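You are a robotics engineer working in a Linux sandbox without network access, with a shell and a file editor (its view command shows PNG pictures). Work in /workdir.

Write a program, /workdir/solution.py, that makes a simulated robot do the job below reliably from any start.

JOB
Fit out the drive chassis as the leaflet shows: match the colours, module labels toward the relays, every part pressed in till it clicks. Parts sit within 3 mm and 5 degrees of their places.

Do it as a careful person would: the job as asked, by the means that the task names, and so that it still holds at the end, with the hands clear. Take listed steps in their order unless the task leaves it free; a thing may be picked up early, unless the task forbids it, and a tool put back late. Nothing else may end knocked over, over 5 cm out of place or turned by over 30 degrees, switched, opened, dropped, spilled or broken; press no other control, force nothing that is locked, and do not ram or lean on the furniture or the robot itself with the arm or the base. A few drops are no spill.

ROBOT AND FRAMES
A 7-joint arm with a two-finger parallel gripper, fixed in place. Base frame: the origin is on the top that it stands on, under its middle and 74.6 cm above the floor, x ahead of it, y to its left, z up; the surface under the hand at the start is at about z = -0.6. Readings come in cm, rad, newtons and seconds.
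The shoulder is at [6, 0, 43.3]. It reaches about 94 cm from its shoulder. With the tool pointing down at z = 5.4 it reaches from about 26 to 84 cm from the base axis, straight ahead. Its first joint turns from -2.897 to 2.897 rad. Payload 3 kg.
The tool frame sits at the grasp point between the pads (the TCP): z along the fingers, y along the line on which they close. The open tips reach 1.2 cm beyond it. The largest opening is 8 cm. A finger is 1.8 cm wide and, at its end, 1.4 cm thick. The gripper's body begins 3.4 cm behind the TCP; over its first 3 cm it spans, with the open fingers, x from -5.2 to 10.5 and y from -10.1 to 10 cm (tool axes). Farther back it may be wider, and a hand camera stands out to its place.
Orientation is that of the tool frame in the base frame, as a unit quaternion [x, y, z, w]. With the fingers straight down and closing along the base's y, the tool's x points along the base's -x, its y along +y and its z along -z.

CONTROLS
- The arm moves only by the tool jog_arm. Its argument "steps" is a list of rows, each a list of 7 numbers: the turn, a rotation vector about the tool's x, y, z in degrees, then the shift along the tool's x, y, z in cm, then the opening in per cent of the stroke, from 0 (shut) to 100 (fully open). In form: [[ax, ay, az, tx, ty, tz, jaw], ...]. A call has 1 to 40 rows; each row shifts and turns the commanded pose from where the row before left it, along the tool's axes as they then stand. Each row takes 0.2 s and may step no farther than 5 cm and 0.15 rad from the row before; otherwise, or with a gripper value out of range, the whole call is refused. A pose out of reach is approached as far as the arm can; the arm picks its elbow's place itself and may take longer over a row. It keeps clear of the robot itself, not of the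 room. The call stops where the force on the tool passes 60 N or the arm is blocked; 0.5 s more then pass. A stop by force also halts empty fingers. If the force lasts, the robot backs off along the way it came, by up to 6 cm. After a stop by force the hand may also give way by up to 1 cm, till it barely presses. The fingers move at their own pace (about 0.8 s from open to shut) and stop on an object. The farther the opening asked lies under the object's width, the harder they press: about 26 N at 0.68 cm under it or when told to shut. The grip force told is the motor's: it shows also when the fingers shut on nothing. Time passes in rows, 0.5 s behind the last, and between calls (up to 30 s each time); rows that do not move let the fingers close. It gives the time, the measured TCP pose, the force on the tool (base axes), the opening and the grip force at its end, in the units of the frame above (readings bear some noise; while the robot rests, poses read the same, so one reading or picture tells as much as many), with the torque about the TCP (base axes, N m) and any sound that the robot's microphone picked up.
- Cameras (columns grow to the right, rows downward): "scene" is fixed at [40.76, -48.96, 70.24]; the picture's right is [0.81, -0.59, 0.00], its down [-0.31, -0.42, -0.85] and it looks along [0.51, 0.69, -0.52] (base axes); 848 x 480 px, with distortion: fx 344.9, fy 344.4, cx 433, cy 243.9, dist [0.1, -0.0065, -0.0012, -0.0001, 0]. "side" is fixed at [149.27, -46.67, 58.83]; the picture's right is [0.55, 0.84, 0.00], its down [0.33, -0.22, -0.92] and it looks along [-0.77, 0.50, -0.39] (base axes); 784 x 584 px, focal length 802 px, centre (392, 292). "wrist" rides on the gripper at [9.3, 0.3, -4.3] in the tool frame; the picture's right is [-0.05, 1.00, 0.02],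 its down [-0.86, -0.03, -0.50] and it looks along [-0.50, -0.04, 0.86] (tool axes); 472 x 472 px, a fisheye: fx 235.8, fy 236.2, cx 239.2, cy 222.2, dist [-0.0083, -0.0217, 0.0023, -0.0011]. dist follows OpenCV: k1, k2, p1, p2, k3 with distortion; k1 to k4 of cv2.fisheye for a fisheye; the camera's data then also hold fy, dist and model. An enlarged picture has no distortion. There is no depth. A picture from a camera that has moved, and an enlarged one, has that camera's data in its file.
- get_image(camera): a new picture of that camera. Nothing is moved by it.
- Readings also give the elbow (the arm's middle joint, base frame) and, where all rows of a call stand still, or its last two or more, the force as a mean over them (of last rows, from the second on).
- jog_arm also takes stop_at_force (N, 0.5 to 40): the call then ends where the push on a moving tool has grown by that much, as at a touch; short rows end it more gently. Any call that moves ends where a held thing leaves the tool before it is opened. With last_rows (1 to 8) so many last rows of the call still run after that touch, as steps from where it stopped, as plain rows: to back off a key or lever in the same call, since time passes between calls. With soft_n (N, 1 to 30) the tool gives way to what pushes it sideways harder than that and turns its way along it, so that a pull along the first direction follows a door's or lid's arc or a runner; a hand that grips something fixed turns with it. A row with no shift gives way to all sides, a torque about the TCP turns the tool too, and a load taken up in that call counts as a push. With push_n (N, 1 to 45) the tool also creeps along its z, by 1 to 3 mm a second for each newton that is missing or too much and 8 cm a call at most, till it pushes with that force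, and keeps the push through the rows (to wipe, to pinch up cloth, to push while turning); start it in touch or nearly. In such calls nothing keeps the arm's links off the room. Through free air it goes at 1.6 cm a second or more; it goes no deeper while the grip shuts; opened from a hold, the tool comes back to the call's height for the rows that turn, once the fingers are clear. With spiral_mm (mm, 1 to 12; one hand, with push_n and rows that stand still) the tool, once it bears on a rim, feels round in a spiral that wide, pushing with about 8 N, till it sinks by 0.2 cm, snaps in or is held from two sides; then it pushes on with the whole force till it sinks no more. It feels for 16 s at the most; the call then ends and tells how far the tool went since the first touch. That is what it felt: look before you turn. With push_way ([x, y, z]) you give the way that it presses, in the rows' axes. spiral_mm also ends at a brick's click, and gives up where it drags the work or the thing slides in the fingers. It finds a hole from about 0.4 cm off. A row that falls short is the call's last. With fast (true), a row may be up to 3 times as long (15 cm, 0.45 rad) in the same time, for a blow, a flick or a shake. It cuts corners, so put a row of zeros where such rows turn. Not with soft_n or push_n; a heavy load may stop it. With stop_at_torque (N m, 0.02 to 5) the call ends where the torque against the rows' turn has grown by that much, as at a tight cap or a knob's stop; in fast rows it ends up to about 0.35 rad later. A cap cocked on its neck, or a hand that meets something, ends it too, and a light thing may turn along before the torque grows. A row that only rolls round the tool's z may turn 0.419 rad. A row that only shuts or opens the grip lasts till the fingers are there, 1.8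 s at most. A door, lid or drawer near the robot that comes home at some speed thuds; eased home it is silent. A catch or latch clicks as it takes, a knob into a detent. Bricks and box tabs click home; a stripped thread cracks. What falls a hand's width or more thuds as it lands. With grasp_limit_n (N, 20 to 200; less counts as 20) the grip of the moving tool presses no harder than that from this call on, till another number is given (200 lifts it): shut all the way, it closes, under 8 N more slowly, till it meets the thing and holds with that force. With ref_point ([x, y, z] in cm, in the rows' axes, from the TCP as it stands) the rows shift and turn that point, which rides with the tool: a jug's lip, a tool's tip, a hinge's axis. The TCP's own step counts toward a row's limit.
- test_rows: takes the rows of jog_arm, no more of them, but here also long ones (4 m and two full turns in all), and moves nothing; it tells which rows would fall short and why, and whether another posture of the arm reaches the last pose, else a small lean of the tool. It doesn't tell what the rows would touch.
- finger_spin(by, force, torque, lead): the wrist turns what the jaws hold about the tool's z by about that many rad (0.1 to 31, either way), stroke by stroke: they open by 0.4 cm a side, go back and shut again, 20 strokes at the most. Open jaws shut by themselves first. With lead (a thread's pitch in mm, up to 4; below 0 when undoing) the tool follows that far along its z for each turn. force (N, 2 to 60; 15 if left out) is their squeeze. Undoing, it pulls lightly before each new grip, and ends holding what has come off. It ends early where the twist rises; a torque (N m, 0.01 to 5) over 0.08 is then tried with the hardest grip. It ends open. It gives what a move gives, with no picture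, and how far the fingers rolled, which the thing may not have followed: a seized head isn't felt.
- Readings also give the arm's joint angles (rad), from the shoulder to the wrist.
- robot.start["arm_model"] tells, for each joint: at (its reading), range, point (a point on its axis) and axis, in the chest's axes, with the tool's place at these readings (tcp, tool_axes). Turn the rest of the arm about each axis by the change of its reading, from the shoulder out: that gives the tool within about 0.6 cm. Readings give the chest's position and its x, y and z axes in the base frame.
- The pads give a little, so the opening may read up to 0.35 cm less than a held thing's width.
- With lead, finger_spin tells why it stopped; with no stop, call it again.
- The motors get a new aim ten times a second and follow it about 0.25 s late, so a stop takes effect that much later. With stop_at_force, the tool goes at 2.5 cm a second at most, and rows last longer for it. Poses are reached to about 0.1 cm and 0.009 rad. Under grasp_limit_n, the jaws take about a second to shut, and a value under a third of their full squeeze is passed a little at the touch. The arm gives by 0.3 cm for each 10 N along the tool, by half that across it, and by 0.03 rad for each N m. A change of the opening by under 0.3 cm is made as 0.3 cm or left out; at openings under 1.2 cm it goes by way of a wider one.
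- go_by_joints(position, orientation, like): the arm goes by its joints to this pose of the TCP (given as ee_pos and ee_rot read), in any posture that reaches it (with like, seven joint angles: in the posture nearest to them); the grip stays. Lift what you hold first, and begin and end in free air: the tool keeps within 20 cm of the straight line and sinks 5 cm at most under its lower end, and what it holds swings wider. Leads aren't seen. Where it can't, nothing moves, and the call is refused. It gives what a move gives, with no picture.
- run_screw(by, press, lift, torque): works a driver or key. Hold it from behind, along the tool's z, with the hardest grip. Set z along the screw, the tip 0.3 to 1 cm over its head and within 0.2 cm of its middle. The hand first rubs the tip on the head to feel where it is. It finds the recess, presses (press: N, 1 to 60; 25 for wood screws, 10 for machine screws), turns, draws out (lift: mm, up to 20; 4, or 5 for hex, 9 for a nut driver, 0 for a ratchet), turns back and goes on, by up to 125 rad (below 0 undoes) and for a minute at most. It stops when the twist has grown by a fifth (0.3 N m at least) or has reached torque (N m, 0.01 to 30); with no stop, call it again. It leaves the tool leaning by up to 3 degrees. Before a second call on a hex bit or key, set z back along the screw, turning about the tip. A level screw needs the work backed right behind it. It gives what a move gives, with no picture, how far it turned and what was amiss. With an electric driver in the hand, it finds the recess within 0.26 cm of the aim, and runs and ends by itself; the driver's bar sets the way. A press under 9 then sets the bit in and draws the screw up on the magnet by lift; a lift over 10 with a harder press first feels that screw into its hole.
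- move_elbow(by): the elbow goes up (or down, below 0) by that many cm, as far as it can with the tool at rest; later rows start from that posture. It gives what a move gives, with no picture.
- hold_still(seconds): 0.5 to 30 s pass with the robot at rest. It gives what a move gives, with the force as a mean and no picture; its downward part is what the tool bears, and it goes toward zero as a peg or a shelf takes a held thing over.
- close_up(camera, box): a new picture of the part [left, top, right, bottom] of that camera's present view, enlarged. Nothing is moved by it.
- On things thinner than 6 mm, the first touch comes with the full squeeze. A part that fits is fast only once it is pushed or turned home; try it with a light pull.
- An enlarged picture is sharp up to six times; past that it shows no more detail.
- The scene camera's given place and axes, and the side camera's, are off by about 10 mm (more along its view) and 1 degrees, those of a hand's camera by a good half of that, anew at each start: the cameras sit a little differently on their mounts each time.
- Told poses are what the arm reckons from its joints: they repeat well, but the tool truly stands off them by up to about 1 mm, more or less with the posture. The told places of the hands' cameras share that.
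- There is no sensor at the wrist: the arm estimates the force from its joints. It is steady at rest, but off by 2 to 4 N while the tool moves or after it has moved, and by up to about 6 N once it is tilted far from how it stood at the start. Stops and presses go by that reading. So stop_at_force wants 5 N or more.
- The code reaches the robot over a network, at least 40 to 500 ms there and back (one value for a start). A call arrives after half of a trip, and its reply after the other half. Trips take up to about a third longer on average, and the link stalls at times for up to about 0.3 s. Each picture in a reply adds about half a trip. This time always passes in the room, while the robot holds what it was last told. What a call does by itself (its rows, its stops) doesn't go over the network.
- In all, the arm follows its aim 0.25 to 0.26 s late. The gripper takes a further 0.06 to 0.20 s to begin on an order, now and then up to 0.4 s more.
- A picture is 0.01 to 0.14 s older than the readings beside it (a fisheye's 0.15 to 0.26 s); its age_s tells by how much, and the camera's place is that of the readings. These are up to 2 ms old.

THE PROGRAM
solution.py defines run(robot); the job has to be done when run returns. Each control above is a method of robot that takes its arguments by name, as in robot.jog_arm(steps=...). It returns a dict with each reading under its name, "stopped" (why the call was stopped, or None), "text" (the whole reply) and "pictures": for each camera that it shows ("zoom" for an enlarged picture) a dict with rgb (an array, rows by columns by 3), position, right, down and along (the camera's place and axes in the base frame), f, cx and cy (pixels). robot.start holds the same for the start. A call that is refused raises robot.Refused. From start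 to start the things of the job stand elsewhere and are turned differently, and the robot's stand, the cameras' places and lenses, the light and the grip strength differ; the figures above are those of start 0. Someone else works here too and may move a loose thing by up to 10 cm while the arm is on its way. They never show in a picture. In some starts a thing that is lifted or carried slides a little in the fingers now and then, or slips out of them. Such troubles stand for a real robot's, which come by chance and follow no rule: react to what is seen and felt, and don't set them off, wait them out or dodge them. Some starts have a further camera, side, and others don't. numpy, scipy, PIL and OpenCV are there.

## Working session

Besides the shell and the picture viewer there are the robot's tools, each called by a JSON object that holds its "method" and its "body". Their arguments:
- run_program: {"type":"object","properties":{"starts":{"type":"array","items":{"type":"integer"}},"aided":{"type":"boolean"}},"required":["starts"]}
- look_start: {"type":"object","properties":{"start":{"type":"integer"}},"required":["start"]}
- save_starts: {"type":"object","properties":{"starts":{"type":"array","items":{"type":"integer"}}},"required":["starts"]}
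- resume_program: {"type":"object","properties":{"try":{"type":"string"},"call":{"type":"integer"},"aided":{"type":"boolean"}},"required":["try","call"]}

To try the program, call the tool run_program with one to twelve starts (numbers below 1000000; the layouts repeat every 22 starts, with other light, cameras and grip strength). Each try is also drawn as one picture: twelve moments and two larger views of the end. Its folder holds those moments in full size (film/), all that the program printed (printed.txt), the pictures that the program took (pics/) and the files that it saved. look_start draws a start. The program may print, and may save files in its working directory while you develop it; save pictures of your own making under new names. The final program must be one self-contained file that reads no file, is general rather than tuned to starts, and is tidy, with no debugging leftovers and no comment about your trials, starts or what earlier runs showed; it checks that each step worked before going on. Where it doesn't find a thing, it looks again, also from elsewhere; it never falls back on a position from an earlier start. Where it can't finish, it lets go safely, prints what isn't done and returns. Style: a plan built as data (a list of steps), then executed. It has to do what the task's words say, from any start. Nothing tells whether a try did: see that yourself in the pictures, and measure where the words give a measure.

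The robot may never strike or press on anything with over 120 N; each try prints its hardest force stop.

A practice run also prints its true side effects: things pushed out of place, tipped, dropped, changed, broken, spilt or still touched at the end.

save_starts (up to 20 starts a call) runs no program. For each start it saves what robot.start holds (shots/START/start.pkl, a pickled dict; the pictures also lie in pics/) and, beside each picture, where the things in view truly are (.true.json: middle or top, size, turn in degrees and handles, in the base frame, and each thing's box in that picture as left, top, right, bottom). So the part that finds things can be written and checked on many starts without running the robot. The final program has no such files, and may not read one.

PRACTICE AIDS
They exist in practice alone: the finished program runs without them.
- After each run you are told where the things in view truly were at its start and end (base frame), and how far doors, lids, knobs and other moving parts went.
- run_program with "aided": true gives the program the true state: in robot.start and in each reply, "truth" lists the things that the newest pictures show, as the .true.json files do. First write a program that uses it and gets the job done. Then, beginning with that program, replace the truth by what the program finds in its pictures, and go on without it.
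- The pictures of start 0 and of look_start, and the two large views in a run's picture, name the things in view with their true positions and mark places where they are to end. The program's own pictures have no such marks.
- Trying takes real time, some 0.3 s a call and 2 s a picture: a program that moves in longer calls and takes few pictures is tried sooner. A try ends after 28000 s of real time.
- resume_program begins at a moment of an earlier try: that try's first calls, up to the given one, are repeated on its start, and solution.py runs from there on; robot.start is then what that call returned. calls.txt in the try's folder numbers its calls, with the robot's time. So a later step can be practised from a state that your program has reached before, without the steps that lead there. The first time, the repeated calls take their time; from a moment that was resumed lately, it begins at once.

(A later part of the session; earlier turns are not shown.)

```bash
cd /workdir/dev; cat src/80_planning.py
```

```text
# ---------------------------------------------------------------- choosing grips and places

PAD = np.array(list(itertools.product(np.linspace(-0.8, 0.8, 9), [0], np.linspace(-0.5, 1.1, 9))))
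PAD_MIDDLE, PAD_AREA = 0.3, 3.24
EXTRA_MOVE, AWKWARD, NO_GRIP = 3.0, 4.0, 16.0
OVERTRAVEL = 0.25
EASY_REACH = 55
TAKING, LEAVING = {1.6: 0, 1.0: 0.4, 0.6: 1.5}, {1.2: 0, 0.7: 0.2, 0.35: 1.0}


@dataclass
class Grips:
    """Ways to hold a part: tool poses in its frame, its width there, the opening to come with, the area held, costs."""
    tools: np.ndarray
    widths: np.ndarray
    openings: np.ndarray
    areas: np.ndarray
    costs: np.ndarray

    def __getitem__(self, chosen):
        return Grips(*(column[chosen] for column in vars(self).values()))

    def charged(self, extra):
        """These grips at a further cost, without those for which it is infinite."""
        return replace(self, costs=self.costs + extra)[np.isfinite(extra)]


def groups_of(rows):
    """The first of each kind of equal rows, and each row's kind."""
    _, first, kinds = np.unique(np.round(rows).astype(int), axis=0, return_index=True, return_inverse=True)
    return first, kinds


def grips_across(shape, axis):
    """Tool poses that close along this axis of the part, from all round it; its width there; the areas held."""
    solids = shape.solids
    high, low = solids.reach(axis).max(), -solids.reach(-axis).max()
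    across = np.arange(-6, 7) * 0.16 * (shape.high[0] + 0.5)
    along = np.arange(-3, 4) * 0.46 * np.sqrt(shape.high[2])
    spots = ([0], along[2:5], along[1:]) if axis[0] else (across, [0], along[1:]) if axis[1] else (across, along[3:5], [0])
    first = with_up(axis, [0])[0, 0]
    axes = np.concatenate([turn(np.outer(np.arange(0, 360, 7.5) * DEG, axis))
                           @ np.column_stack([np.cross(way, first), way, first]) for way in (axis, -axis)])
    middles = np.array(list(itertools.product(*spots)))[:, None] + (high + low) / 2 * axis
    tools = pose(axes, middles - PAD_MIDDLE * axes[:, :, 2]).reshape(-1, 4, 4)
    tools = tools[room_for(hand_boxes(high - low)[6:], tools, solids).min(1) > 0.3]

    pads = (PAD @ tools[:, :3, :3].transpose(0, 2, 1) + tools[:, None, :3, 3]).reshape(-1, 3)
    areas = PAD_AREA
    for way in (axis, -axis):
        faces = [solids[i] for i in np.flatnonzero(solids.reach(way) > solids.reach(way).max() - 0.17)]
        touched = [face.distances(pads + np.outer((face.poses[0, :3, 3] - pads) @ axis, axis))[0] < 0 for face in faces]
        areas = np.minimum(areas, PAD_AREA * np.any(touched, 0).reshape(len(tools), -1).mean(1))
    return tools[areas > 0.2], high - low, areas[areas > 0.2]


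@cache
def grips_for(shape, kind):
    """Grips on a part's opposite faces. Those from top to foot hold poorly and are a last resort."""
    sets = [grips_across(shape, axis) for axis in (X, Y, Z)]
    if kind == "battery":
        tools, width, areas = sets[0]
        middle = np.abs(tools[:, 1, 3] + PAD_MIDDLE * tools[:, 1, 2]) < 0.1
        sets[:2] = [(spin @ tools[middle], width, 2 * areas[middle]) for spin in pose(with_up(Z, range(0, 180, 15)))]
    tools, widths, areas = zip(*sets)
    tools, widths, areas = np.concatenate(tools), np.repeat(widths, [len(a) for a in areas]), np.concatenate(areas)
    lever = np.linalg.norm(tools[:, :3, 3] + PAD_MIDDLE * tools[:, :3, 2], axis=1)
    return Grips(tools, widths, widths + 1.0, areas, 1.2 / areas + 0.2 * lever + AWKWARD * np.abs(tools[:, 2, 1]))


def tightness(tools, openings, obstacles, boxes=slice(None)):
    """A cost for how close the hand comes to the obstacles, infinite where it would touch them."""
    costs, fingers = np.zeros(len(tools)), (np.arange(len(hand_boxes(0).poses)) < 6)[boxes]
    for opening in np.unique(openings):
        chosen = openings == opening
        spare = room_for(hand_boxes(opening)[boxes], tools[chosen], obstacles, 1.6) - np.where(fingers, 0.08, 0.2)
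        costs[chosen] = np.where(spare < 0, np.inf, 2 * np.exp(-spare.clip(0) / np.where(fingers, 0.12, 0.35))).max(1)
    return costs


def best_openings(tools, widths, margins, obstacles):
    """How far to open the fingers at each of these poses, and what their tightness costs."""
    openings, costs = widths + 0.0, np.full(len(tools), np.inf)
    for margin, extra in margins.items():
        chosen = np.flatnonzero(costs > extra)
        tried = np.minimum(widths[chosen] + margin, Arm.STROKE)
        cost = tightness(tools[chosen], tried, obstacles) + extra
        better = cost <= costs[chosen]
        openings[chosen[better]], costs[chosen[better]] = tried[better], cost[better]
    return openings, costs


@dataclass
class Goal:
    """Poses that a part may be put in, and what it costs to finish from each. A holder has a hole for it."""
    poses: np.ndarray
    costs: np.ndarray
    floor: float
    holder: Thing = None


@dataclass
class Move:
    cost: float
    grip: Grips
    T: np.ndarray
    holder: Thing


class Planner:
    """Plans the next move of a part: into its seat, else to stand it up, else to lay it where it can be stood up."""

    def __init__(self, bench, part, shunned=(), without=()):
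        self.bench, self.part, self.shunned = bench, part, shunned
        overhang = [bench.leaflet.boxes()[0].moved(pose(at=-depth * Z)) for depth in (4, 8, 12)]
        self.things, self.table = sum(overhang, bench.things(part, *without)), slab(bench.table)
        self.grips = grips_for(part.shape, part.kind)

    def strain(self, tools):
        """The arm's cost for these tool poses, which similar poses share; more near poses that have failed."""
        if not len(tools):
            return np.zeros(0)
        model = self.bench.arm.model
        stretch = np.maximum(np.linalg.norm(tools[:, :3, 3] - model.shoulder, axis=1) - 82, 0) ** 2 / 5
        first, kinds = groups_of(np.c_[20 * tools[:, :3, 1], 20 * tools[:, :3, 2], stretch])
        costs = model.postures(tools[first], self.things + self.table, lift=10)[1][kinds]
        for T in self.shunned:
            costs += 4 * np.exp(8 * (dot(tools[:, :3, :3], T[:3, :3]).sum(1) - 3) - np.linalg.norm(tools[:, :3, 3] - T[:3, 3], axis=1) / 5)
        return costs

    def face_up(self, direction):
        """The part's direction that points up when it rests on the face most nearly opposite to this one."""
        face = max((X, -X, Y, -Y, Z, -Z), key=direction.dot)
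        return unit(face + abs(face[0]) * SLOPE_WHEN_LYING.get(self.part.kind, 0) * Z)

    def picks(self, more=Boxes()):
        """The grips with which the part can be taken from where it is, even with more things about."""
        T, grips = self.part.T, self.grips
        grips = grips[grips.tools[:, :3, 2] @ T[2, :3] < -0.45]
        grips = grips.charged(tightness(T @ grips.tools, grips.openings, self.table))
        openings, costs = best_openings(T @ grips.tools, grips.widths, TAKING, self.things + more)
        grips = replace(grips, openings=openings).charged(costs)
        tools = T @ grips.tools
        grips = grips.charged(self.strain(tools) + 1 + tools[:, 2, 2])
        return grips[grips.costs < NO_GRIP]

    def price(self, grips, goal):
        """The cost of each grip at each pose of the goal. Only the likelier grips are worked out."""
        prices = np.full((len(grips.costs), len(goal.poses)), np.inf)
        tools = goal.poses[0] @ grips.tools
        likely = np.flatnonzero(tools[:, 2, 2] < -0.45)
        tools, openings = tools[likely], grips.widths[likely] + 0.9
        floor = slab(goal.floor)
        overhanging = 1 + tightness(tools, openings, floor, slice(8)) + tightness(tools, openings, self.table)
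        guess = grips.costs[likely] + np.minimum(tightness(tools, openings, floor), overhanging)
        kinds = groups_of(np.c_[20 * tools[:, :3, 1], 20 * tools[:, :3, 2]])[1]
        for kind in np.unique(kinds):
            guess[kinds == kind] += 0.3 * guess[kinds == kind].argsort().argsort()
        likely = likely[guess.argsort()[:min(400 // len(goal.poses), np.isfinite(guess).sum())]]

        tools = (goal.poses @ grips.tools[likely, None]).reshape(-1, 4, 4)
        costs = best_openings(tools, np.repeat(grips.widths[likely], len(goal.poses)), LEAVING, self.things + self.table)[1]
        costs[np.isfinite(costs)] += self.strain(tools[np.isfinite(costs)])
        prices[likely] = costs.reshape(-1, len(goal.poses)) + grips.costs[likely, None] + goal.costs
        return prices

    def free_spots(self, count):
        """Roomy points on the mat and on the trays' tops, well within reach, and their costs."""
        bench, radius = self.bench, np.linalg.norm(self.part.shape.high[1:])
        cells = MAP_CELLS[::3, ::3][bench.from_edge[::3, ::3] > 10]
        points = np.c_[cells, np.full(len(cells), bench.table)]
        room = sum((thing.boxes() for thing in bench.trays), Boxes()).distances(points + Z).min(0) - radius
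        for tray in bench.trays:
            local = apply(inverse(tray.T), points)[:, :2] / bench.scale
            slots = np.array(TRAY_SLOTS[tray.kind])
            from_slots = (np.abs(local[:, None] - slots[:, :2]) - slots[:, 2:] / 2).max(2).min(1)
            on_top = (np.abs(local) < np.array([10, 13]) - radius).all(1) & (from_slots > min(radius, 3))
            points[on_top, 2], room[on_top] = bench.table + tray.shape.high[2], np.inf
        others = bench.things(self.part, *bench.trays)
        room = np.minimum(room, others.distances(points + Z).min(0) - radius)
        tall = (others + bench.planned()).distances(points + 8 * Z).min(0)
        overhead = (ROBOT_STAND + bench.leaflet.boxes()).distances(points + 12 * Z).min(0)
        costs = (((np.linalg.norm(cells - bench.arm.model.shoulder[:2], axis=1) - EASY_REACH) / 13) ** 2
                 + 3 * np.exp(-tall / 7) + 4 * np.exp(-overhead / 12) + 4 * np.exp(-room / 2)
                 + 0.012 * np.linalg.norm(points - self.part.T[:3, 3], axis=1)
                 + 0.012 * np.linalg.norm(points - bench.chassis.T[:3, 3], axis=1) + np.where(room > 2.5, 0, np.inf))
        for _ in range(count):
            best = costs.argmin()
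            if np.isfinite(costs[best]):
                yield points[best], costs[best]
                costs[np.linalg.norm(points - points[best], axis=1) < 9] = np.inf

    def rests(self, up):
        """Goals on free flat spots, with this direction of the part pointing up."""
        height, turns = self.part.shape.solids.reach(-up).max(), with_up(up, range(0, 360, 30))
        return [Goal(pose(turns, point + height * Z), np.full(len(turns), cost), point[2])
                for point, cost in self.free_spots(3)]

    def stands(self):
        """Goals in which the part stands. A fuse's blade is too thin for that without a slot."""
        if self.part.kind != "fuse":
            return self.rests(Z)
        bench, goals = self.bench, []
        tray, others = bench.trays[1], bench.things(self.part, *bench.fixtures)
        for x, y, width, _ in NARROW_SLOTS:
            poses = self.part.poses_in(tray, (x, y, TRAY_TOP + FUSE_SHOULDER))
            cost = 0.5 / width + 3 * np.exp(-bench.planned().distances(poses[:1, :3, 3]).min() / 7)
            if others.distances(poses[:1, :3, 3]).min() > 1.6:
                goals.append(Goal(poses, np.full(2, cost), bench.table + tray.shape.high[2], tray))
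        return goals

    def leading_to(self, goals, next_goals, grips):
        """The goals, charged with the cost of going on from them to the next goals by these grips."""
        if not goals or not next_goals:
            return []
        grips = grips[grips.tools[:, :3, 2] @ goals[0].poses[0, 2, :3] < -0.45]
        grips = grips[np.isfinite(tightness(goals[0].poses[0] @ grips.tools, grips.openings, slab(goals[0].floor)))]
        onward = np.min([self.price(grips, goal).min(1) for goal in next_goals], 0)
        grips = grips.charged(onward - grips.costs + EXTRA_MOVE)
        return [replace(goal, costs=self.price(grips, goal).min(0, initial=np.inf)) for goal in goals]

    def for_seating(self, grips):
        """The grips that can push the part home: from above, best on its broad sides and over its foot."""
        foot = (0, MODULE_FOOT_Y * (self.part.kind == "module"))
        lean, aside = 1 + grips.tools[:, 2, 2], np.linalg.norm(grips.tools[:, :2, 3] - foot, axis=1)
        endwise = np.abs(grips.tools[:, 1, 1]) * (self.part.kind != "battery")
        return grips.charged(np.where(lean < 0.16, 20 * lean + aside + 2.5 * endwise + 2 / grips.areas - 2 / PAD_AREA, np.inf))

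    def stages(self, grips, seating):
        """Yields the grips and goals for one move, each stage a move farther from the seat than the last."""
        part, firm = self.part, self.grips[self.grips.costs < AWKWARD]
        seat = part.seats() if part.holder.seated else part.poses_in(self.bench.chassis, np.add(part.holder.place, part.place))
        rim = seat[0, 2, 3] + part.shape.low[2] + FOOT_LENGTH[part.kind] * self.bench.scale
        seat = [Goal(shifted(seat, -OVERTRAVEL * Z), np.zeros(len(seat)), rim, part.holder)]
        if seating:
            yield self.for_seating(grips), seat
        stands = self.leading_to(self.stands(), seat, self.for_seating(firm))
        yield grips, stands
        up = part.T[2, :3]
        yield grips, [goal for side in (X, -X) if side @ up > -0.5
                      for goal in self.leading_to(self.rests(self.face_up(side)), stands, firm)]
        yield grips, [replace(goal, costs=goal.costs + 10 * EXTRA_MOVE) for goal in self.rests(self.face_up(up))]

    def choose(self, grips, seating=True):
        """The best move with one of these grips, or None."""
        best = None
        for usable, goals in self.stages(grips, seating) if len(grips.costs) else ():
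            for goal in goals if len(usable.costs) else ():
                prices = self.price(usable, goal)
                grip, place = np.unravel_index(prices.argmin(), prices.shape)
                if prices[grip, place] < (best.cost if best else np.inf):
                    T = shifted(goal.poses[place], OVERTRAVEL * Z * (goal.holder is self.part.holder))
                    best = Move(prices[grip, place], usable[grip], T, goal.holder)
            if best and best.cost < min((goal.costs.min() for goal in goals), default=0) + grips.costs.min() + 2 * EXTRA_MOVE:
                break
        return best

    def touches(self):
        """Tool poses that put the shut fingertips on top of the part, and their costs."""
        boxes, middle = self.part.boxes(), self.part.T[:3, 3]
        tools, costs, top = [], [], boxes.reach(Z).max() - middle[2]
        for aside in [0 * X] + [0.45 * self.part.shape.high[1] * heading(angle * DEG) for angle in range(0, 360, 60)]:
            depth = boxes.first_hit(middle + aside + 9 * Z, -Z[None])[0]
            for pitch in (0, -20, 20, -40, -55) if depth < 10 else ():
                axes = with_up(-Z, range(0, 360, 15)) @ turn(Y * pitch * DEG)
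                lowest = np.c_[-0.9 * np.sign(axes[:, 2, 0].round(3)), np.zeros(len(axes)), np.full(len(axes), 1.2)]
                tools += list(pose(axes, middle + aside + (9 - depth) * Z - dot(axes, lowest[:, None])))
                costs += [abs(pitch) / 25 + 1.5 * aside.any() + 3 * (top - 9 + depth)] * len(axes)
        tools = np.reshape(tools, (-1, 4, 4))
        costs = costs + tightness(tools, np.zeros(len(tools)), self.things + self.table)
        return tools[np.isfinite(costs)], costs[np.isfinite(costs)] + self.strain(tools[np.isfinite(costs)])

    def floors(self, points):
        """The height of what is under each of these points, seen from far above."""
        eye = self.part.T[:3, 3] + 2000 * Z
        return eye[2] + (self.things + self.table).first_hit(eye, points - eye) * (points - eye)[:, 2]

    def rests_on(self, thing):
        return room_for(self.part.shape.solids, shifted(self.part.T, -0.6 * Z), thing.boxes()).min() < -0.1

    def slides(self):
        """Straight ways along which the part can slide, also up onto a tray that it is propped on.

        Gives them, the part's flat poses at their ends, and the room round it there: none where it can't lie flat.
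        """
        bench, part, up = self.bench, self.part, self.face_up(self.part.T[2, :3])
        solids, normal = part.shape.solids, part.T[:3, :3] @ up
        flat = nudged(part.T, np.r_[np.cross(normal, Z), (solids.reach(-up).max() - part.T[2, 3]) * Z])
        ways = np.array([np.outer(np.arange(0, 13, 0.5), heading(angle * DEG)) for angle in range(0, 360, 10)])

        def free_from(T):
            room = room_for(solids, shifted(T, ways + 0.3 * Z), self.things).min(2)
            return np.minimum.accumulate(room, 1) > min(0.2, room[0, 0] - 0.06)

        free = free_from(part.T)
        if abs(up[0]) > 0.9 and normal[2] < 0.98 and any(self.rests_on(tray) for tray in bench.trays):
            uphill = unit(ways) @ unit(normal * (1, 1, 0)) < -0.75
            free |= uphill & free_from(shifted(flat, (bench.table + TRAY_TOP * bench.scale) * Z))
        ways = ways[:, 3::3][free[:, 3::3]]
        floors = np.array([self.floors(part.T[:3, 3] + ways + 0.6 * part.shape.high[1] * side) for side in (X, Y, -X, -Y)])
        ends = shifted(flat, ways + np.outer(floors.max(0), Z))
        return ways, ends, room_for(solids, shifted(ends, 0.3 * Z), self.things).min(1) * (np.ptp(floors, axis=0) < 0.3)

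    def awkwardness(self, ends, room):
        """Roughly how hard the part is to take at each of these flat poses."""
        part, places = self.part, ends[:, :3, 3]
        grips = self.grips[(self.grips.costs < AWKWARD) & (self.grips.tools[:, :3, 2] @ self.face_up(part.T[2, :3]) < -0.85)]
        grips = grips[np.argsort(grips.costs)]
        grips = grips[groups_of(np.c_[2 * grips.tools[:, :3, 1], 3 * grips.tools[:, :3, 2]])[0]]
        tools = (shifted(ends, Z)[:, None] @ grips.tools).reshape(-1, 4, 4)
        taking = tightness(tools, np.tile(np.minimum(grips.widths + 2.4, 9), len(ends)), self.things.grown(0.4))
        taking = taking.reshape(len(ends), len(grips.costs)).min(1, initial=NO_GRIP)
        reach, before = (np.abs(np.linalg.norm((at - self.bench.arm.model.shoulder)[..., :2], axis=-1) - EASY_REACH)
                         for at in (places, part.T[:3, 3]))
        reach[reach > max(24, before - 3)] = np.inf
        return (np.where((room > 0.1) & (reach < 24), taking, NO_GRIP) + 2 * np.exp(-room.clip(0) / 1.5)
                + 3 * np.exp(-self.things.distances(places + 7 * Z).min(0) / 8) + 0.5 * np.maximum(reach - 21, 0))

    def drag(self, worst, former_places=()):
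        """The best pose and way for dragging the part under the fingertips, or None if that costs more than worst."""
        (tools, costs), (ways, ends, room), best = self.touches(), self.slides(), None
        tools, costs = tools[np.isfinite(costs)], costs[np.isfinite(costs)]
        at_ends = self.awkwardness(ends, room) + 0.12 * np.linalg.norm(ways, axis=1)
        for place in former_places:
            at_ends += 6 * np.exp(-np.linalg.norm(ends[:, :2, 3] - place[:2], axis=1) / 2)
        for i in at_ends.argsort()[:40]:
            if at_ends[i] + 0.5 * costs.min(initial=np.inf) < worst:
                steps = np.linspace(0, ways[i], int(np.linalg.norm(ways[i])) + 2)[1:]
                total = costs + np.max([tightness(shifted(tools, step), 0 * costs, self.things) for step in steps], 0)
                total[np.isfinite(total)] += self.strain(shifted(tools[np.isfinite(total)], ways[i]))
                if at_ends[i] + 0.5 * total.min() < worst:
                    worst, best = at_ends[i] + 0.5 * total.min(), (tools[total.argmin()], ways[i])
        return best

    def blocker(self):
        """The nearest loose part without which this one could be taken, at once or after a drag; or None."""
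        def distance(other):
            return gap(other.T, self.part.T)[0]

        loose = sorted((other for other in self.bench.parts if other is not self.part and other.T is not None
                        and not other.seated and distance(other) < 16), key=distance)
        for gone in [[other] for other in loose] + [loose] * (len(loose) > 1):
            freed = Planner(self.bench, self.part, without=gone)
            if len(freed.picks().costs) or freed.drag(NO_GRIP):
                return gone[0]
        return None

    def in_the_way(self):
        """Whether the part touches the chassis, or would be hard to take once the modules stand beside it."""
        part, planned = self.part, self.bench.planned()
        return self.rests_on(self.bench.chassis) or (room_for(part.shape.solids, part.T, planned, 10.0).min() < 10
                                                     and self.picks(planned).costs.min(initial=np.inf) > AWKWARD)
```

```bash
cd /workdir/dev; cat src/70_scene.py
```

```text
# ---------------------------------------------------------------- what is known of the bench

SURVEY = [(bearing, 46, 0, 25) for bearing in (-10, 22, 54, 86)] + [(bearing, 58, 180, 34) for bearing in (74, 44, 14, -16)]
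WIDER_SURVEY = [(bearing, 44, 90, 10) for bearing in (-45, -10, 25, 60, 95)]
REACHES = (0.8, 0.55, 0.4, 0.25, 0.15, 0.1, 0.07)


def slab(top):
    return Boxes(pose(at=(0, 0, top - 20)), (300, 300, 20))


class Bench:
    """Finds the fixtures and chooses places to look from."""

    def __init__(self, arm):
        self.arm = arm
        self.scale = 0.965
        self.fixtures = [Thing(kind, kind, seated=True) for kind in ("leaflet", "chassis", *TRAY_SLOTS)]
        self.leaflet, self.chassis, *self.trays = self.fixtures
        self.parts = []
        self.overview = []
        self.palette = None
        self.maps = {}
        self.from_edge = None
        self.resize(1.0)

    @property
    def table(self):
        return self.leaflet.T[2, 3]

    def resize(self, factor):
        self.scale *= factor
        self.leaflet.shape, self.chassis.shape = leaflet_shape(), chassis_shape(self.scale)
        for tray in self.trays:
            tray.shape = tray_shape(self.scale, tray.kind)

    def things(self, *left_out):
        return sum((thing.boxes() for thing in self.fixtures + self.parts
                    if thing.T is not None and thing not in left_out), ROBOT_STAND)

    def obstacles(self, *left_out):
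        return self.things(*left_out) + slab(self.table)

    def planned(self):
        """The room that the modules take up once they and their plugs are in."""
        block = Shape(self.scale, 1.0)
        block.solid(2 * MODULE_X[-1] + 2.6, span(MODULE_Y, 6.4), (0, 8.0))
        block.solid(2 * MODULE_X[-1] + 1.6, span(MODULE_Y + PLUG_ON_MODULE[1], 3.2), (0, 9.9))
        return block.solids.moved(self.chassis.T)

    def go_to_station(self, bearing, radius, yaw, pitch):
        """Takes the camera to a place high above the bench. Tells whether it got there."""
        arm, known = self.arm, all(thing.T is not None for thing in self.fixtures)
        obstacles = self.things() + slab(self.table + 10) if known else ROBOT_STAND + slab(29)
        eye = arm.model.shoulder * (1, 1, 0) + radius * heading(bearing * DEG) + 52 * Z
        return arm.travel(arm.with_camera_at(eye, arm.facing_down(eye, yaw, pitch)), obstacles)

    def sweep(self, stations):
        """Pictures of the whole bench from these stations."""
        arm, views = self.arm, []
        for station in stations:
            foot, way = arm.model.shoulder * (1, 1, 0), heading(station[0] * DEG)
            if self.go_to_station(*station):
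                arm.settle()
                views += [arm.wide_view(), arm.close_view(foot + 40 * way, 20), arm.close_view(foot + 70 * way, 25)]
        return views

    def set_mount(self, error, views):
        self.arm.mount_error = error
        for view in views:
            view.camera = view.told @ error

    def search_fixtures(self, views, features):
        """The fixtures' rough poses."""
        def fits(thing, guesses, screens):
            return [fit_pose(thing.shape, T, views, screens, (1.0, 0.7, 0.5), LEVEL) for T in guesses]

        def merit(choice):
            overlaps = sum(gap(A, B)[0] < 15 for (A, _), (B, _) in itertools.combinations(choice, 2))
            return sum(agreement for _, agreement in choice) - overlaps

        leaflet = max(fits(self.leaflet, locate_leaflet(features), ROBOT_STAND), key=lambda fit: fit[1])[0]
        tall = ROBOT_STAND + self.leaflet.shape.solids.moved(leaflet)
        options = [fits(thing, locate(thing.shape, views, tall), tall) for thing in self.fixtures[1:]]
        return [leaflet] + [T for T, _ in max(itertools.product(*options), key=merit)]

    def place_fixtures(self, views):
        """Calibrates the camera on the views and finds the fixtures in them. Tells whether all are there."""
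        error, features = triangulate(views)
        self.set_mount(error, views)
        found = self.search_fixtures(views, features)
        for thing, T in zip(self.fixtures, found):
            thing.T = shifted(T, (found[2][2, 3] - T[2, 3]) * Z)
        for reach in (0.5, 0.4, 0.3, 0.25, 0.2, 0.15, 0.1, 0.08):
            factor, change = adjust(self.fixtures, views, reach)
            self.resize(factor)
            self.set_mount(self.arm.mount_error @ change, views)
        return all(self.agreement(thing, views) > 0.7 for thing in self.fixtures)

    def agreement(self, thing, views):
        return fit_pose(thing.shape, thing.T, views, self.things(thing), (0.5,), LEVEL)[1]

    def find_fixtures(self):
        self.arm.jog(shifted(self.arm.aim, Z * max(0, 42 - self.arm.tool[2, 3])), 4)
        for stations in (SURVEY, WIDER_SURVEY):
            self.overview += self.sweep(stations)
            if self.place_fixtures(self.overview) and self.place_fixtures(self.overview + self.chassis_views()):
                return self.learn_palette()
        raise Setback("the chassis, a tray or the leaflet wasn't found")

    def relocate(self, holder, T):
        """Gives a thing a new pose, and moves along what is seated in it. Gives the change."""
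        change, carried = T @ inverse(holder.T), [holder]
        for thing in carried:
            thing.T = change @ thing.T
            carried += [part for part in self.parts if part.seated and part.holder is thing]
        return change

    def refit(self, holder, views, held=None):
        """Fits a level thing anew, near where it was. Gives the change of its pose."""
        screens = self.things(holder, held).near(holder.T[:3, 3], 30)
        fits = [fit_pose(holder.shape, holder.T, views, screens, REACHES[first:], LEVEL) for first in (4, 2, 0)]
        T, agreement = max(fits, key=lambda fit: fit[1])
        if agreement < 0.5:
            raise Setback(f"the {holder.name} isn't where it was")
        return self.relocate(holder, T)

    def resurvey(self, stations):
        """Looks over the whole bench again. Follows fixtures that were moved, and forgets parts that are gone."""
        views = self.sweep(stations)
        if any(self.agreement(thing, views) < 0.7 for thing in self.fixtures) and stations is SURVEY:
            before = [thing.T for thing in self.fixtures]
            found = self.search_fixtures(views, triangulate(views)[1])
            for thing, T, was in zip(self.fixtures, found, before):
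                self.relocate(thing, shifted(T, (was[2, 3] - T[2, 3]) * Z))
        for part in self.parts:
            if part.T is not None and not part.seated:
                rgb, shares = body_colours(part.shape, part.T, views, self.things(part))
                if shares @ self.palette.likeness(part.colour, rgb) < 0.15:
                    part.T = None
        self.map_colours(views)

    def viewpoints(self, point, distance, leans):
        """Tool poses from which the camera sees the point, and the directions from the point to it."""
        arm = self.arm
        sights = np.array([Z] + [unit(Z + slope * heading(angle * DEG)) for slope in (0.35, 0.7) for angle in range(0, 360, 30)])
        rivals = [part for part in self.parts if part.T is not None and np.linalg.norm(part.T[:3, 3] - point) < 1.5]
        sights = sights[(self.things(*rivals).first_hit(point, sights) > distance) | (sights[:, 2] == 1)]
        axes = np.array([arm.facing_down(point, yaw, *lean) for yaw in range(0, 360, 45) for lean in leans])
        sight, axis = (index.ravel() for index in np.indices((len(sights), len(axes))))
        looking = -(sights[sight, None] @ axes[axis])[:, 0]
        clear = (looking @ arm.mount[:3, 2] > np.cos(33 * DEG)) & (looking[:, 0] > -0.55)
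        return arm.with_camera_at(point + distance * sights[sight[clear]], axes[axis[clear]]), sights[sight[clear]]

    def visit(self, tools, costs):
        """Takes the arm to the cheapest of these poses above the work that it can reach. Gives its index, or None."""
        arm, obstacles = self.arm, self.things() + slab(self.table + 8)
        roomy = np.flatnonzero(room_for(hand_boxes(arm.width) + arm.load, tools, obstacles).min(1) > 1.5)
        order = roomy[np.argsort(costs[roomy])]
        for chosen in np.split(order, range(40, len(order), 40)) if len(order) else ():
            postures, strain = arm.model.postures(tools[chosen], obstacles, arm.joints)
            for i in np.argsort(costs[chosen] + strain)[:min(3, np.isfinite(strain).sum())]:
                if arm.travel(tools[chosen[i]], obstacles, postures[i]):
                    arm.settle()
                    return chosen[i]
        return None

    def chassis_views(self):
        """Looks at the chassis with the hand turned and leant in many ways, which fixes the camera's mount."""
        middle = apply(self.chassis.T, 5 * Z)
        tools, _ = self.viewpoints(middle, 21, [(0, 0), (-30, 0), (40, 0), (0, 35), (0, -35)])
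        costs, views = np.zeros(len(tools)), []
        for _ in range(8):
            if (visited := self.visit(tools, costs)) is None:
                break
            costs += 4 * np.exp(dot(tools[:, :3, :3], tools[visited, :3, :3]).sum(1) - 3)
            views.append(self.arm.close_view(apply(self.chassis.T, 2 * Z), 11))
        return views

    def look_round(self, point, radius):
        """Yields close pictures of a place: from above, then from well separated directions."""
        arm = self.arm
        tools, sights = self.viewpoints(point, 20, [(0, 0), (-25, 0), (25, 0), (45, 0)])
        costs = 0.3 * (3 - dot(tools[:, :3, :3], arm.tool[:3, :3]).sum(1)) + 3 * (1 + tools[:, 2, 2])
        for steepness in itertools.chain([-20], itertools.repeat(3)):
            if (visited := self.visit(tools, costs + steepness * sights[:, 2])) is None:
                return
            costs += 8 * np.exp(8 * (sights @ sights[visited] - 1))
            yield arm.close_view(point, radius)

    def look_over_chassis(self):
        """Fits the chassis anew to three pictures of it, and gives them."""
        views = list(itertools.islice(self.look_round(apply(self.chassis.T, 5 * Z), 12), 3))
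        if not views:
            raise Setback("the chassis can't be looked at")
        self.refit(self.chassis, views)
        return views

    def colours_at(self, points, screens):
        """What the overview shows at these points, wherever it sees them."""
        found = []
        for view in self.overview:
            pixels = view.project(points)
            seen = view.shows(pixels) & ((screens + view.hand).first_hit(view.eye, points - view.eye) > 0.995)
            found.append(sample(view.rgb, pixels[seen]))
        return np.concatenate(found)

    def learn_palette(self):
        grid = np.array(list(itertools.product(np.arange(-20, 21), np.arange(-14, 15), [0])))
        paper = self.colours_at(apply(self.leaflet.T @ LEAFLET_FACE, grid + 15 * Y), self.things())
        paper = paper[(paper.min(1) > np.median(paper.min(1))) & (paper.max(1) < 250)]
        mat = self.colours_at(apply(self.chassis.T, 1.5 * grid), self.things())
        tray = self.colours_at(apply(self.trays[0].T, 0.4 * grid + TRAY_TOP * Z), self.things())
        self.palette = Palette(*(np.median(colours, 0) for colours in (paper, mat, tray)))

    def read_labels(self, labels, colours):
        """The colours in the order in which these labels on the chassis show them."""
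        rows = [np.linspace((x - 0.4 * width, y, BOARD_TOP), (x + 0.4 * width, y, BOARD_TOP)) for x, y, width in labels]
        seen = [self.colours_at(apply(self.chassis.T, self.scale * row), self.things()) for row in rows]
        return max(itertools.permutations(colours), key=lambda order: sum(
            self.palette.likeness(colour, rgb).sum() / (len(rgb) + 1) for colour, rgb in zip(order, seen)))

    def novelty(self, view, points, rgb):
        """From 0.4 to 1, how much the view's colours at these points differ from the first picture from that place."""
        first = min(self.overview, key=lambda other: gap(other.camera, view.camera)[0] + np.abs(other.centre - view.centre).sum() / 100)
        if first is view or gap(first.camera, view.camera)[0] > 1 or not len(points):
            return 1.0
        change = np.log(rgb + 20.0) - np.log(sample(first.rgb, first.project(points)) + 20.0)
        return np.clip(5 * np.abs(change - np.median(change, 0)).max(1), 0.4, 1)

    def map_colours(self, views):
        """Lays the views on the map at the heights that parts reach to, leaving out the leaflet."""
        screens = ROBOT_STAND + self.trays[0].boxes() + self.trays[1].boxes()
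        self.maps = {height: [] for height in (1.3, 2.4, 3.6, 4.8, 6.4)}
        for view, (height, layers) in itertools.product(views, self.maps.items()):
            laid, weight = from_above(view, view.rgb, self.table + height, screens, self.leaflet.boxes().grown(0.3))
            seen = weight > 0.3
            novelty = self.novelty(view, np.insert(MAP_CELLS[seen], 2, self.table + height, 1), laid[seen])
            layers.append((seen, laid[seen], weight[seen] ** 2 * (1 if view.fisheye is None else 0.3), novelty))

    def colour_map(self, colour, height):
        """How much of the colour each cell of the map shows, and whether it was seen."""
        total, weights = np.zeros((2,) + MAP_CELLS.shape[:2])
        for seen, rgb, weight, novelty in self.maps[height]:
            total[seen] += weight * novelty * self.palette.likeness(colour, rgb)
            weights[seen] += weight
        return total / (weights + 0.05), weights / (weights + 0.05)

    def spots(self, part, count, lost_at=None):
        """Places that have a patch of the part's colour and size and no other part, the best first."""
        size, heights = (1.7, (2.4, 6.4)) if part.kind == "module" else (0.6, (1.3, 2.4, 3.6, 4.8))
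        found = []
        for height in heights:
            share, seen = self.colour_map(part.colour, height)
            middle, around, counted = (cv2.GaussianBlur(layer ** 2, (0, 0), times * size / CELL)
                                       for layer, times in ((share, 1), (share, 3), (seen, 3)))
            response = middle - 1.5 * around / (counted + 0.01)
            for cell in peaks(response, 30, 1.5):
                foot = np.array([*MAP_CELLS[cell], self.table])
                under = [thing for thing in self.fixtures if thing.boxes().distances(foot[None] + Z).min() < 0]
                middle = 0.6 * height if part.kind == "module" else 3.0 if under or height > 3 else 1.1
                likely = 1 if lost_at is None else 1 + 4 * np.exp(-np.linalg.norm((foot - lost_at)[:2]) / 12)
                likely *= 0.2 if self.chassis in under else 1 if self.from_edge[cell] else 0.3
                if np.arctan2(foot[1], foot[0] - self.arm.model.shoulder[0]) < FARTHEST_LEFT:
                    found.append((response[cell] * likely, foot + middle * Z))
        taken, chosen = self.things(part, *self.fixtures).grown(0.3), []
        for response, point in sorted(found, key=lambda spot: -spot[0]):
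            if (response > 0.002 and np.isinf(taken.first_hit(point + 60 * Z, -Z[None])[0])
                    and all(np.linalg.norm(point - other) > 1 + 2 * size for other in chosen)):
                chosen.append(point)
        return chosen[:count]

    def fit_part(self, part, T, views, reaches=None, stiffness=FREE):
        """Fits the part from this pose. Gives its pose and a score from 0 to 1 by edges, colour and support.

        Colour counts only in a free fit: the others follow a known part, often in the hand's shade.
        """
        screens = self.things(part).near(T[:3, 3], 30)
        reaches = reaches or REACHES[0 if part.kind == "module" else 2:]
        sharpest = max(view.resolution(T[:3, 3]) for view in views)
        T, score = fit_pose(part.shape, T, views, screens, np.maximum(reaches, 1.5 / sharpest), stiffness)
        if stiffness is FREE:
            score *= self.palette.fits(part.colour, *body_colours(part.shape, T, views, screens))
        fixed = self.obstacles(part, *(other for other in self.parts if not other.seated))
        sunk = -room_for(part.shape.solids[:1], T, fixed.near(T[:3, 3], 6)).min()
        return T, score * np.clip(1.25 - sunk, 0, 1)

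    def track(self, part, expected, views, stiffness=FREE):
        """Fits the part near where it is expected, from more guesses the worse it fits. Gives its pose and score."""
        def merit(fit):
            return fit[1] - np.dot(gap(fit[0], expected), (0.06, 0.002))

        def around(T, shift, angle, count):
            sight, across = unit(T[:3, 3] - views[-1].eye), self.arm.tool[:3, 1]
            ways = np.c_[[angle * across * (stiffness is not LEVEL), 0 * Z, 0 * Z],
                         [0 * Z, shift * sight, shift * np.cross(sight, across)]]
            steps = np.unique(np.array(list(itertools.product(range(-count, count + 1), repeat=3))) @ ways, axis=0)
            return [self.fit_part(part, nudged(T, step), views, REACHES[4 - count:], stiffness) for step in steps]

        best = max((self.fit_part(part, expected, views, REACHES[first:], stiffness) for first in (4, 2, 1)), key=merit)
        for shift, enough in ((0.25, 0.86), (0.7, 0.75)):
            if best[1] < enough or gap(best[0], expected)[0] > 0.3:
                best = max([best] + around(best[0], shift, 0.4 * shift, 1), key=merit)
        if best[1] < 0.75 and self.arm.holding:
            best = max([best] + around(expected, 0.3 * part.shape.high[2], 0.2, 3), key=merit)
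        return best if best[1] > 0.86 else max([best] + around(best[0], 0.3, 0.12, 1), key=merit)

    def right_way_round(self, part, T, views):
        """This pose, or one with the part's body turned end for end if that explains clearly more edges."""
        shape, screens = part.shape, self.things(part).near(T[:3, 3], 30)
        middle = pose(at=shape.skin[shape.paint == "body", 2].mean() * Z)
        best, most = T, evidence(shape, T, views, screens) + 8
        for axis in (X, Y, Z) if part.kind == "module" else (X,):
            turned, score = self.fit_part(part, T @ middle @ pose(turn(np.pi * axis)) @ inverse(middle), views)
            if score > 0.7 and (amount := evidence(shape, turned, views, screens)) > most:
                best, most = turned, amount
        return best

    def recognise(self, part, point, views):
        """Searches the views for the part near the point, however it lies. Gives its pose and score."""
        best = pose(at=point), 0.0
        for resting in (True, False, True):
            if best[1] < 0.85:
                guesses = rough_poses(part.shape, orientations(part.kind, resting), best[0][:3, 3] if resting else point,
                                      views, partial(self.palette.likeness, part.colour), 5)
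                best = max([best] + [self.fit_part(part, T, views) for T in guesses], key=lambda fit: fit[1])
        return best

    def inspect(self, part, point):
        """Looks closely for the part near the point, and notes its pose. Tells whether it is there."""
        sights = self.look_round(point, np.linalg.norm(part.shape.high) + 2)
        views, T, score = list(itertools.islice(sights, 2)), None, 0
        if views and part.T is not None:
            T, score = self.fit_part(part, part.T, views)
        if views and score < 0.85:
            T, score = max((T, score), self.recognise(part, point, views), key=lambda fit: fit[1])
        if 0.3 < score < 0.85:
            views += itertools.islice(sights, 1)
            fits = [self.recognise(part, near, views) for near in (point, T[:3, 3])]
            T, score = max(self.track(part, T, views), *fits, key=lambda fit: fit[1])
        part.T = self.right_way_round(part, T, views) if score > 0.7 else None
        return part.T is not None

    def search(self, part, count, lost_at=None):
        return any(self.inspect(part, point) for point in self.spots(part, count, lost_at))

    def find(self, part):
        """Finds the part where it was, else on new maps of the bench."""
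        lost_at = None if part.T is None else part.T[:3, 3]
        if lost_at is not None and self.inspect(part, lost_at):
            return
        for stations, count in ((SURVEY, 5), (WIDER_SURVEY, 8)):
            self.resurvey(stations)
            if self.search(part, count, lost_at):
                return
        raise Setback("it wasn't found")

    def find_parts(self):
        self.map_colours(self.overview)
        mat = cv2.erode((self.colour_map("mat", 1.3)[0] > 0.6).astype(np.uint8), np.ones((5, 5)))
        outline = max(cv2.findContours(mat, cv2.RETR_EXTERNAL, cv2.CHAIN_APPROX_SIMPLE)[0], key=cv2.contourArea)
        mat = cv2.fillConvexPoly(np.zeros_like(mat), cv2.convexHull(outline), 1)
        self.from_edge = CELL * cv2.distanceTransform(mat, cv2.DIST_L2, 5)
        shapes = {part.kind: part_shape(self.scale, part.kind) for part in self.parts}
        for part in self.parts:
            part.shape = shapes[part.kind]
        for part in sorted(self.parts, key=lambda part: (part.colour not in TINTS, -part.shape.high.prod())):
            self.search(part, 4)
```

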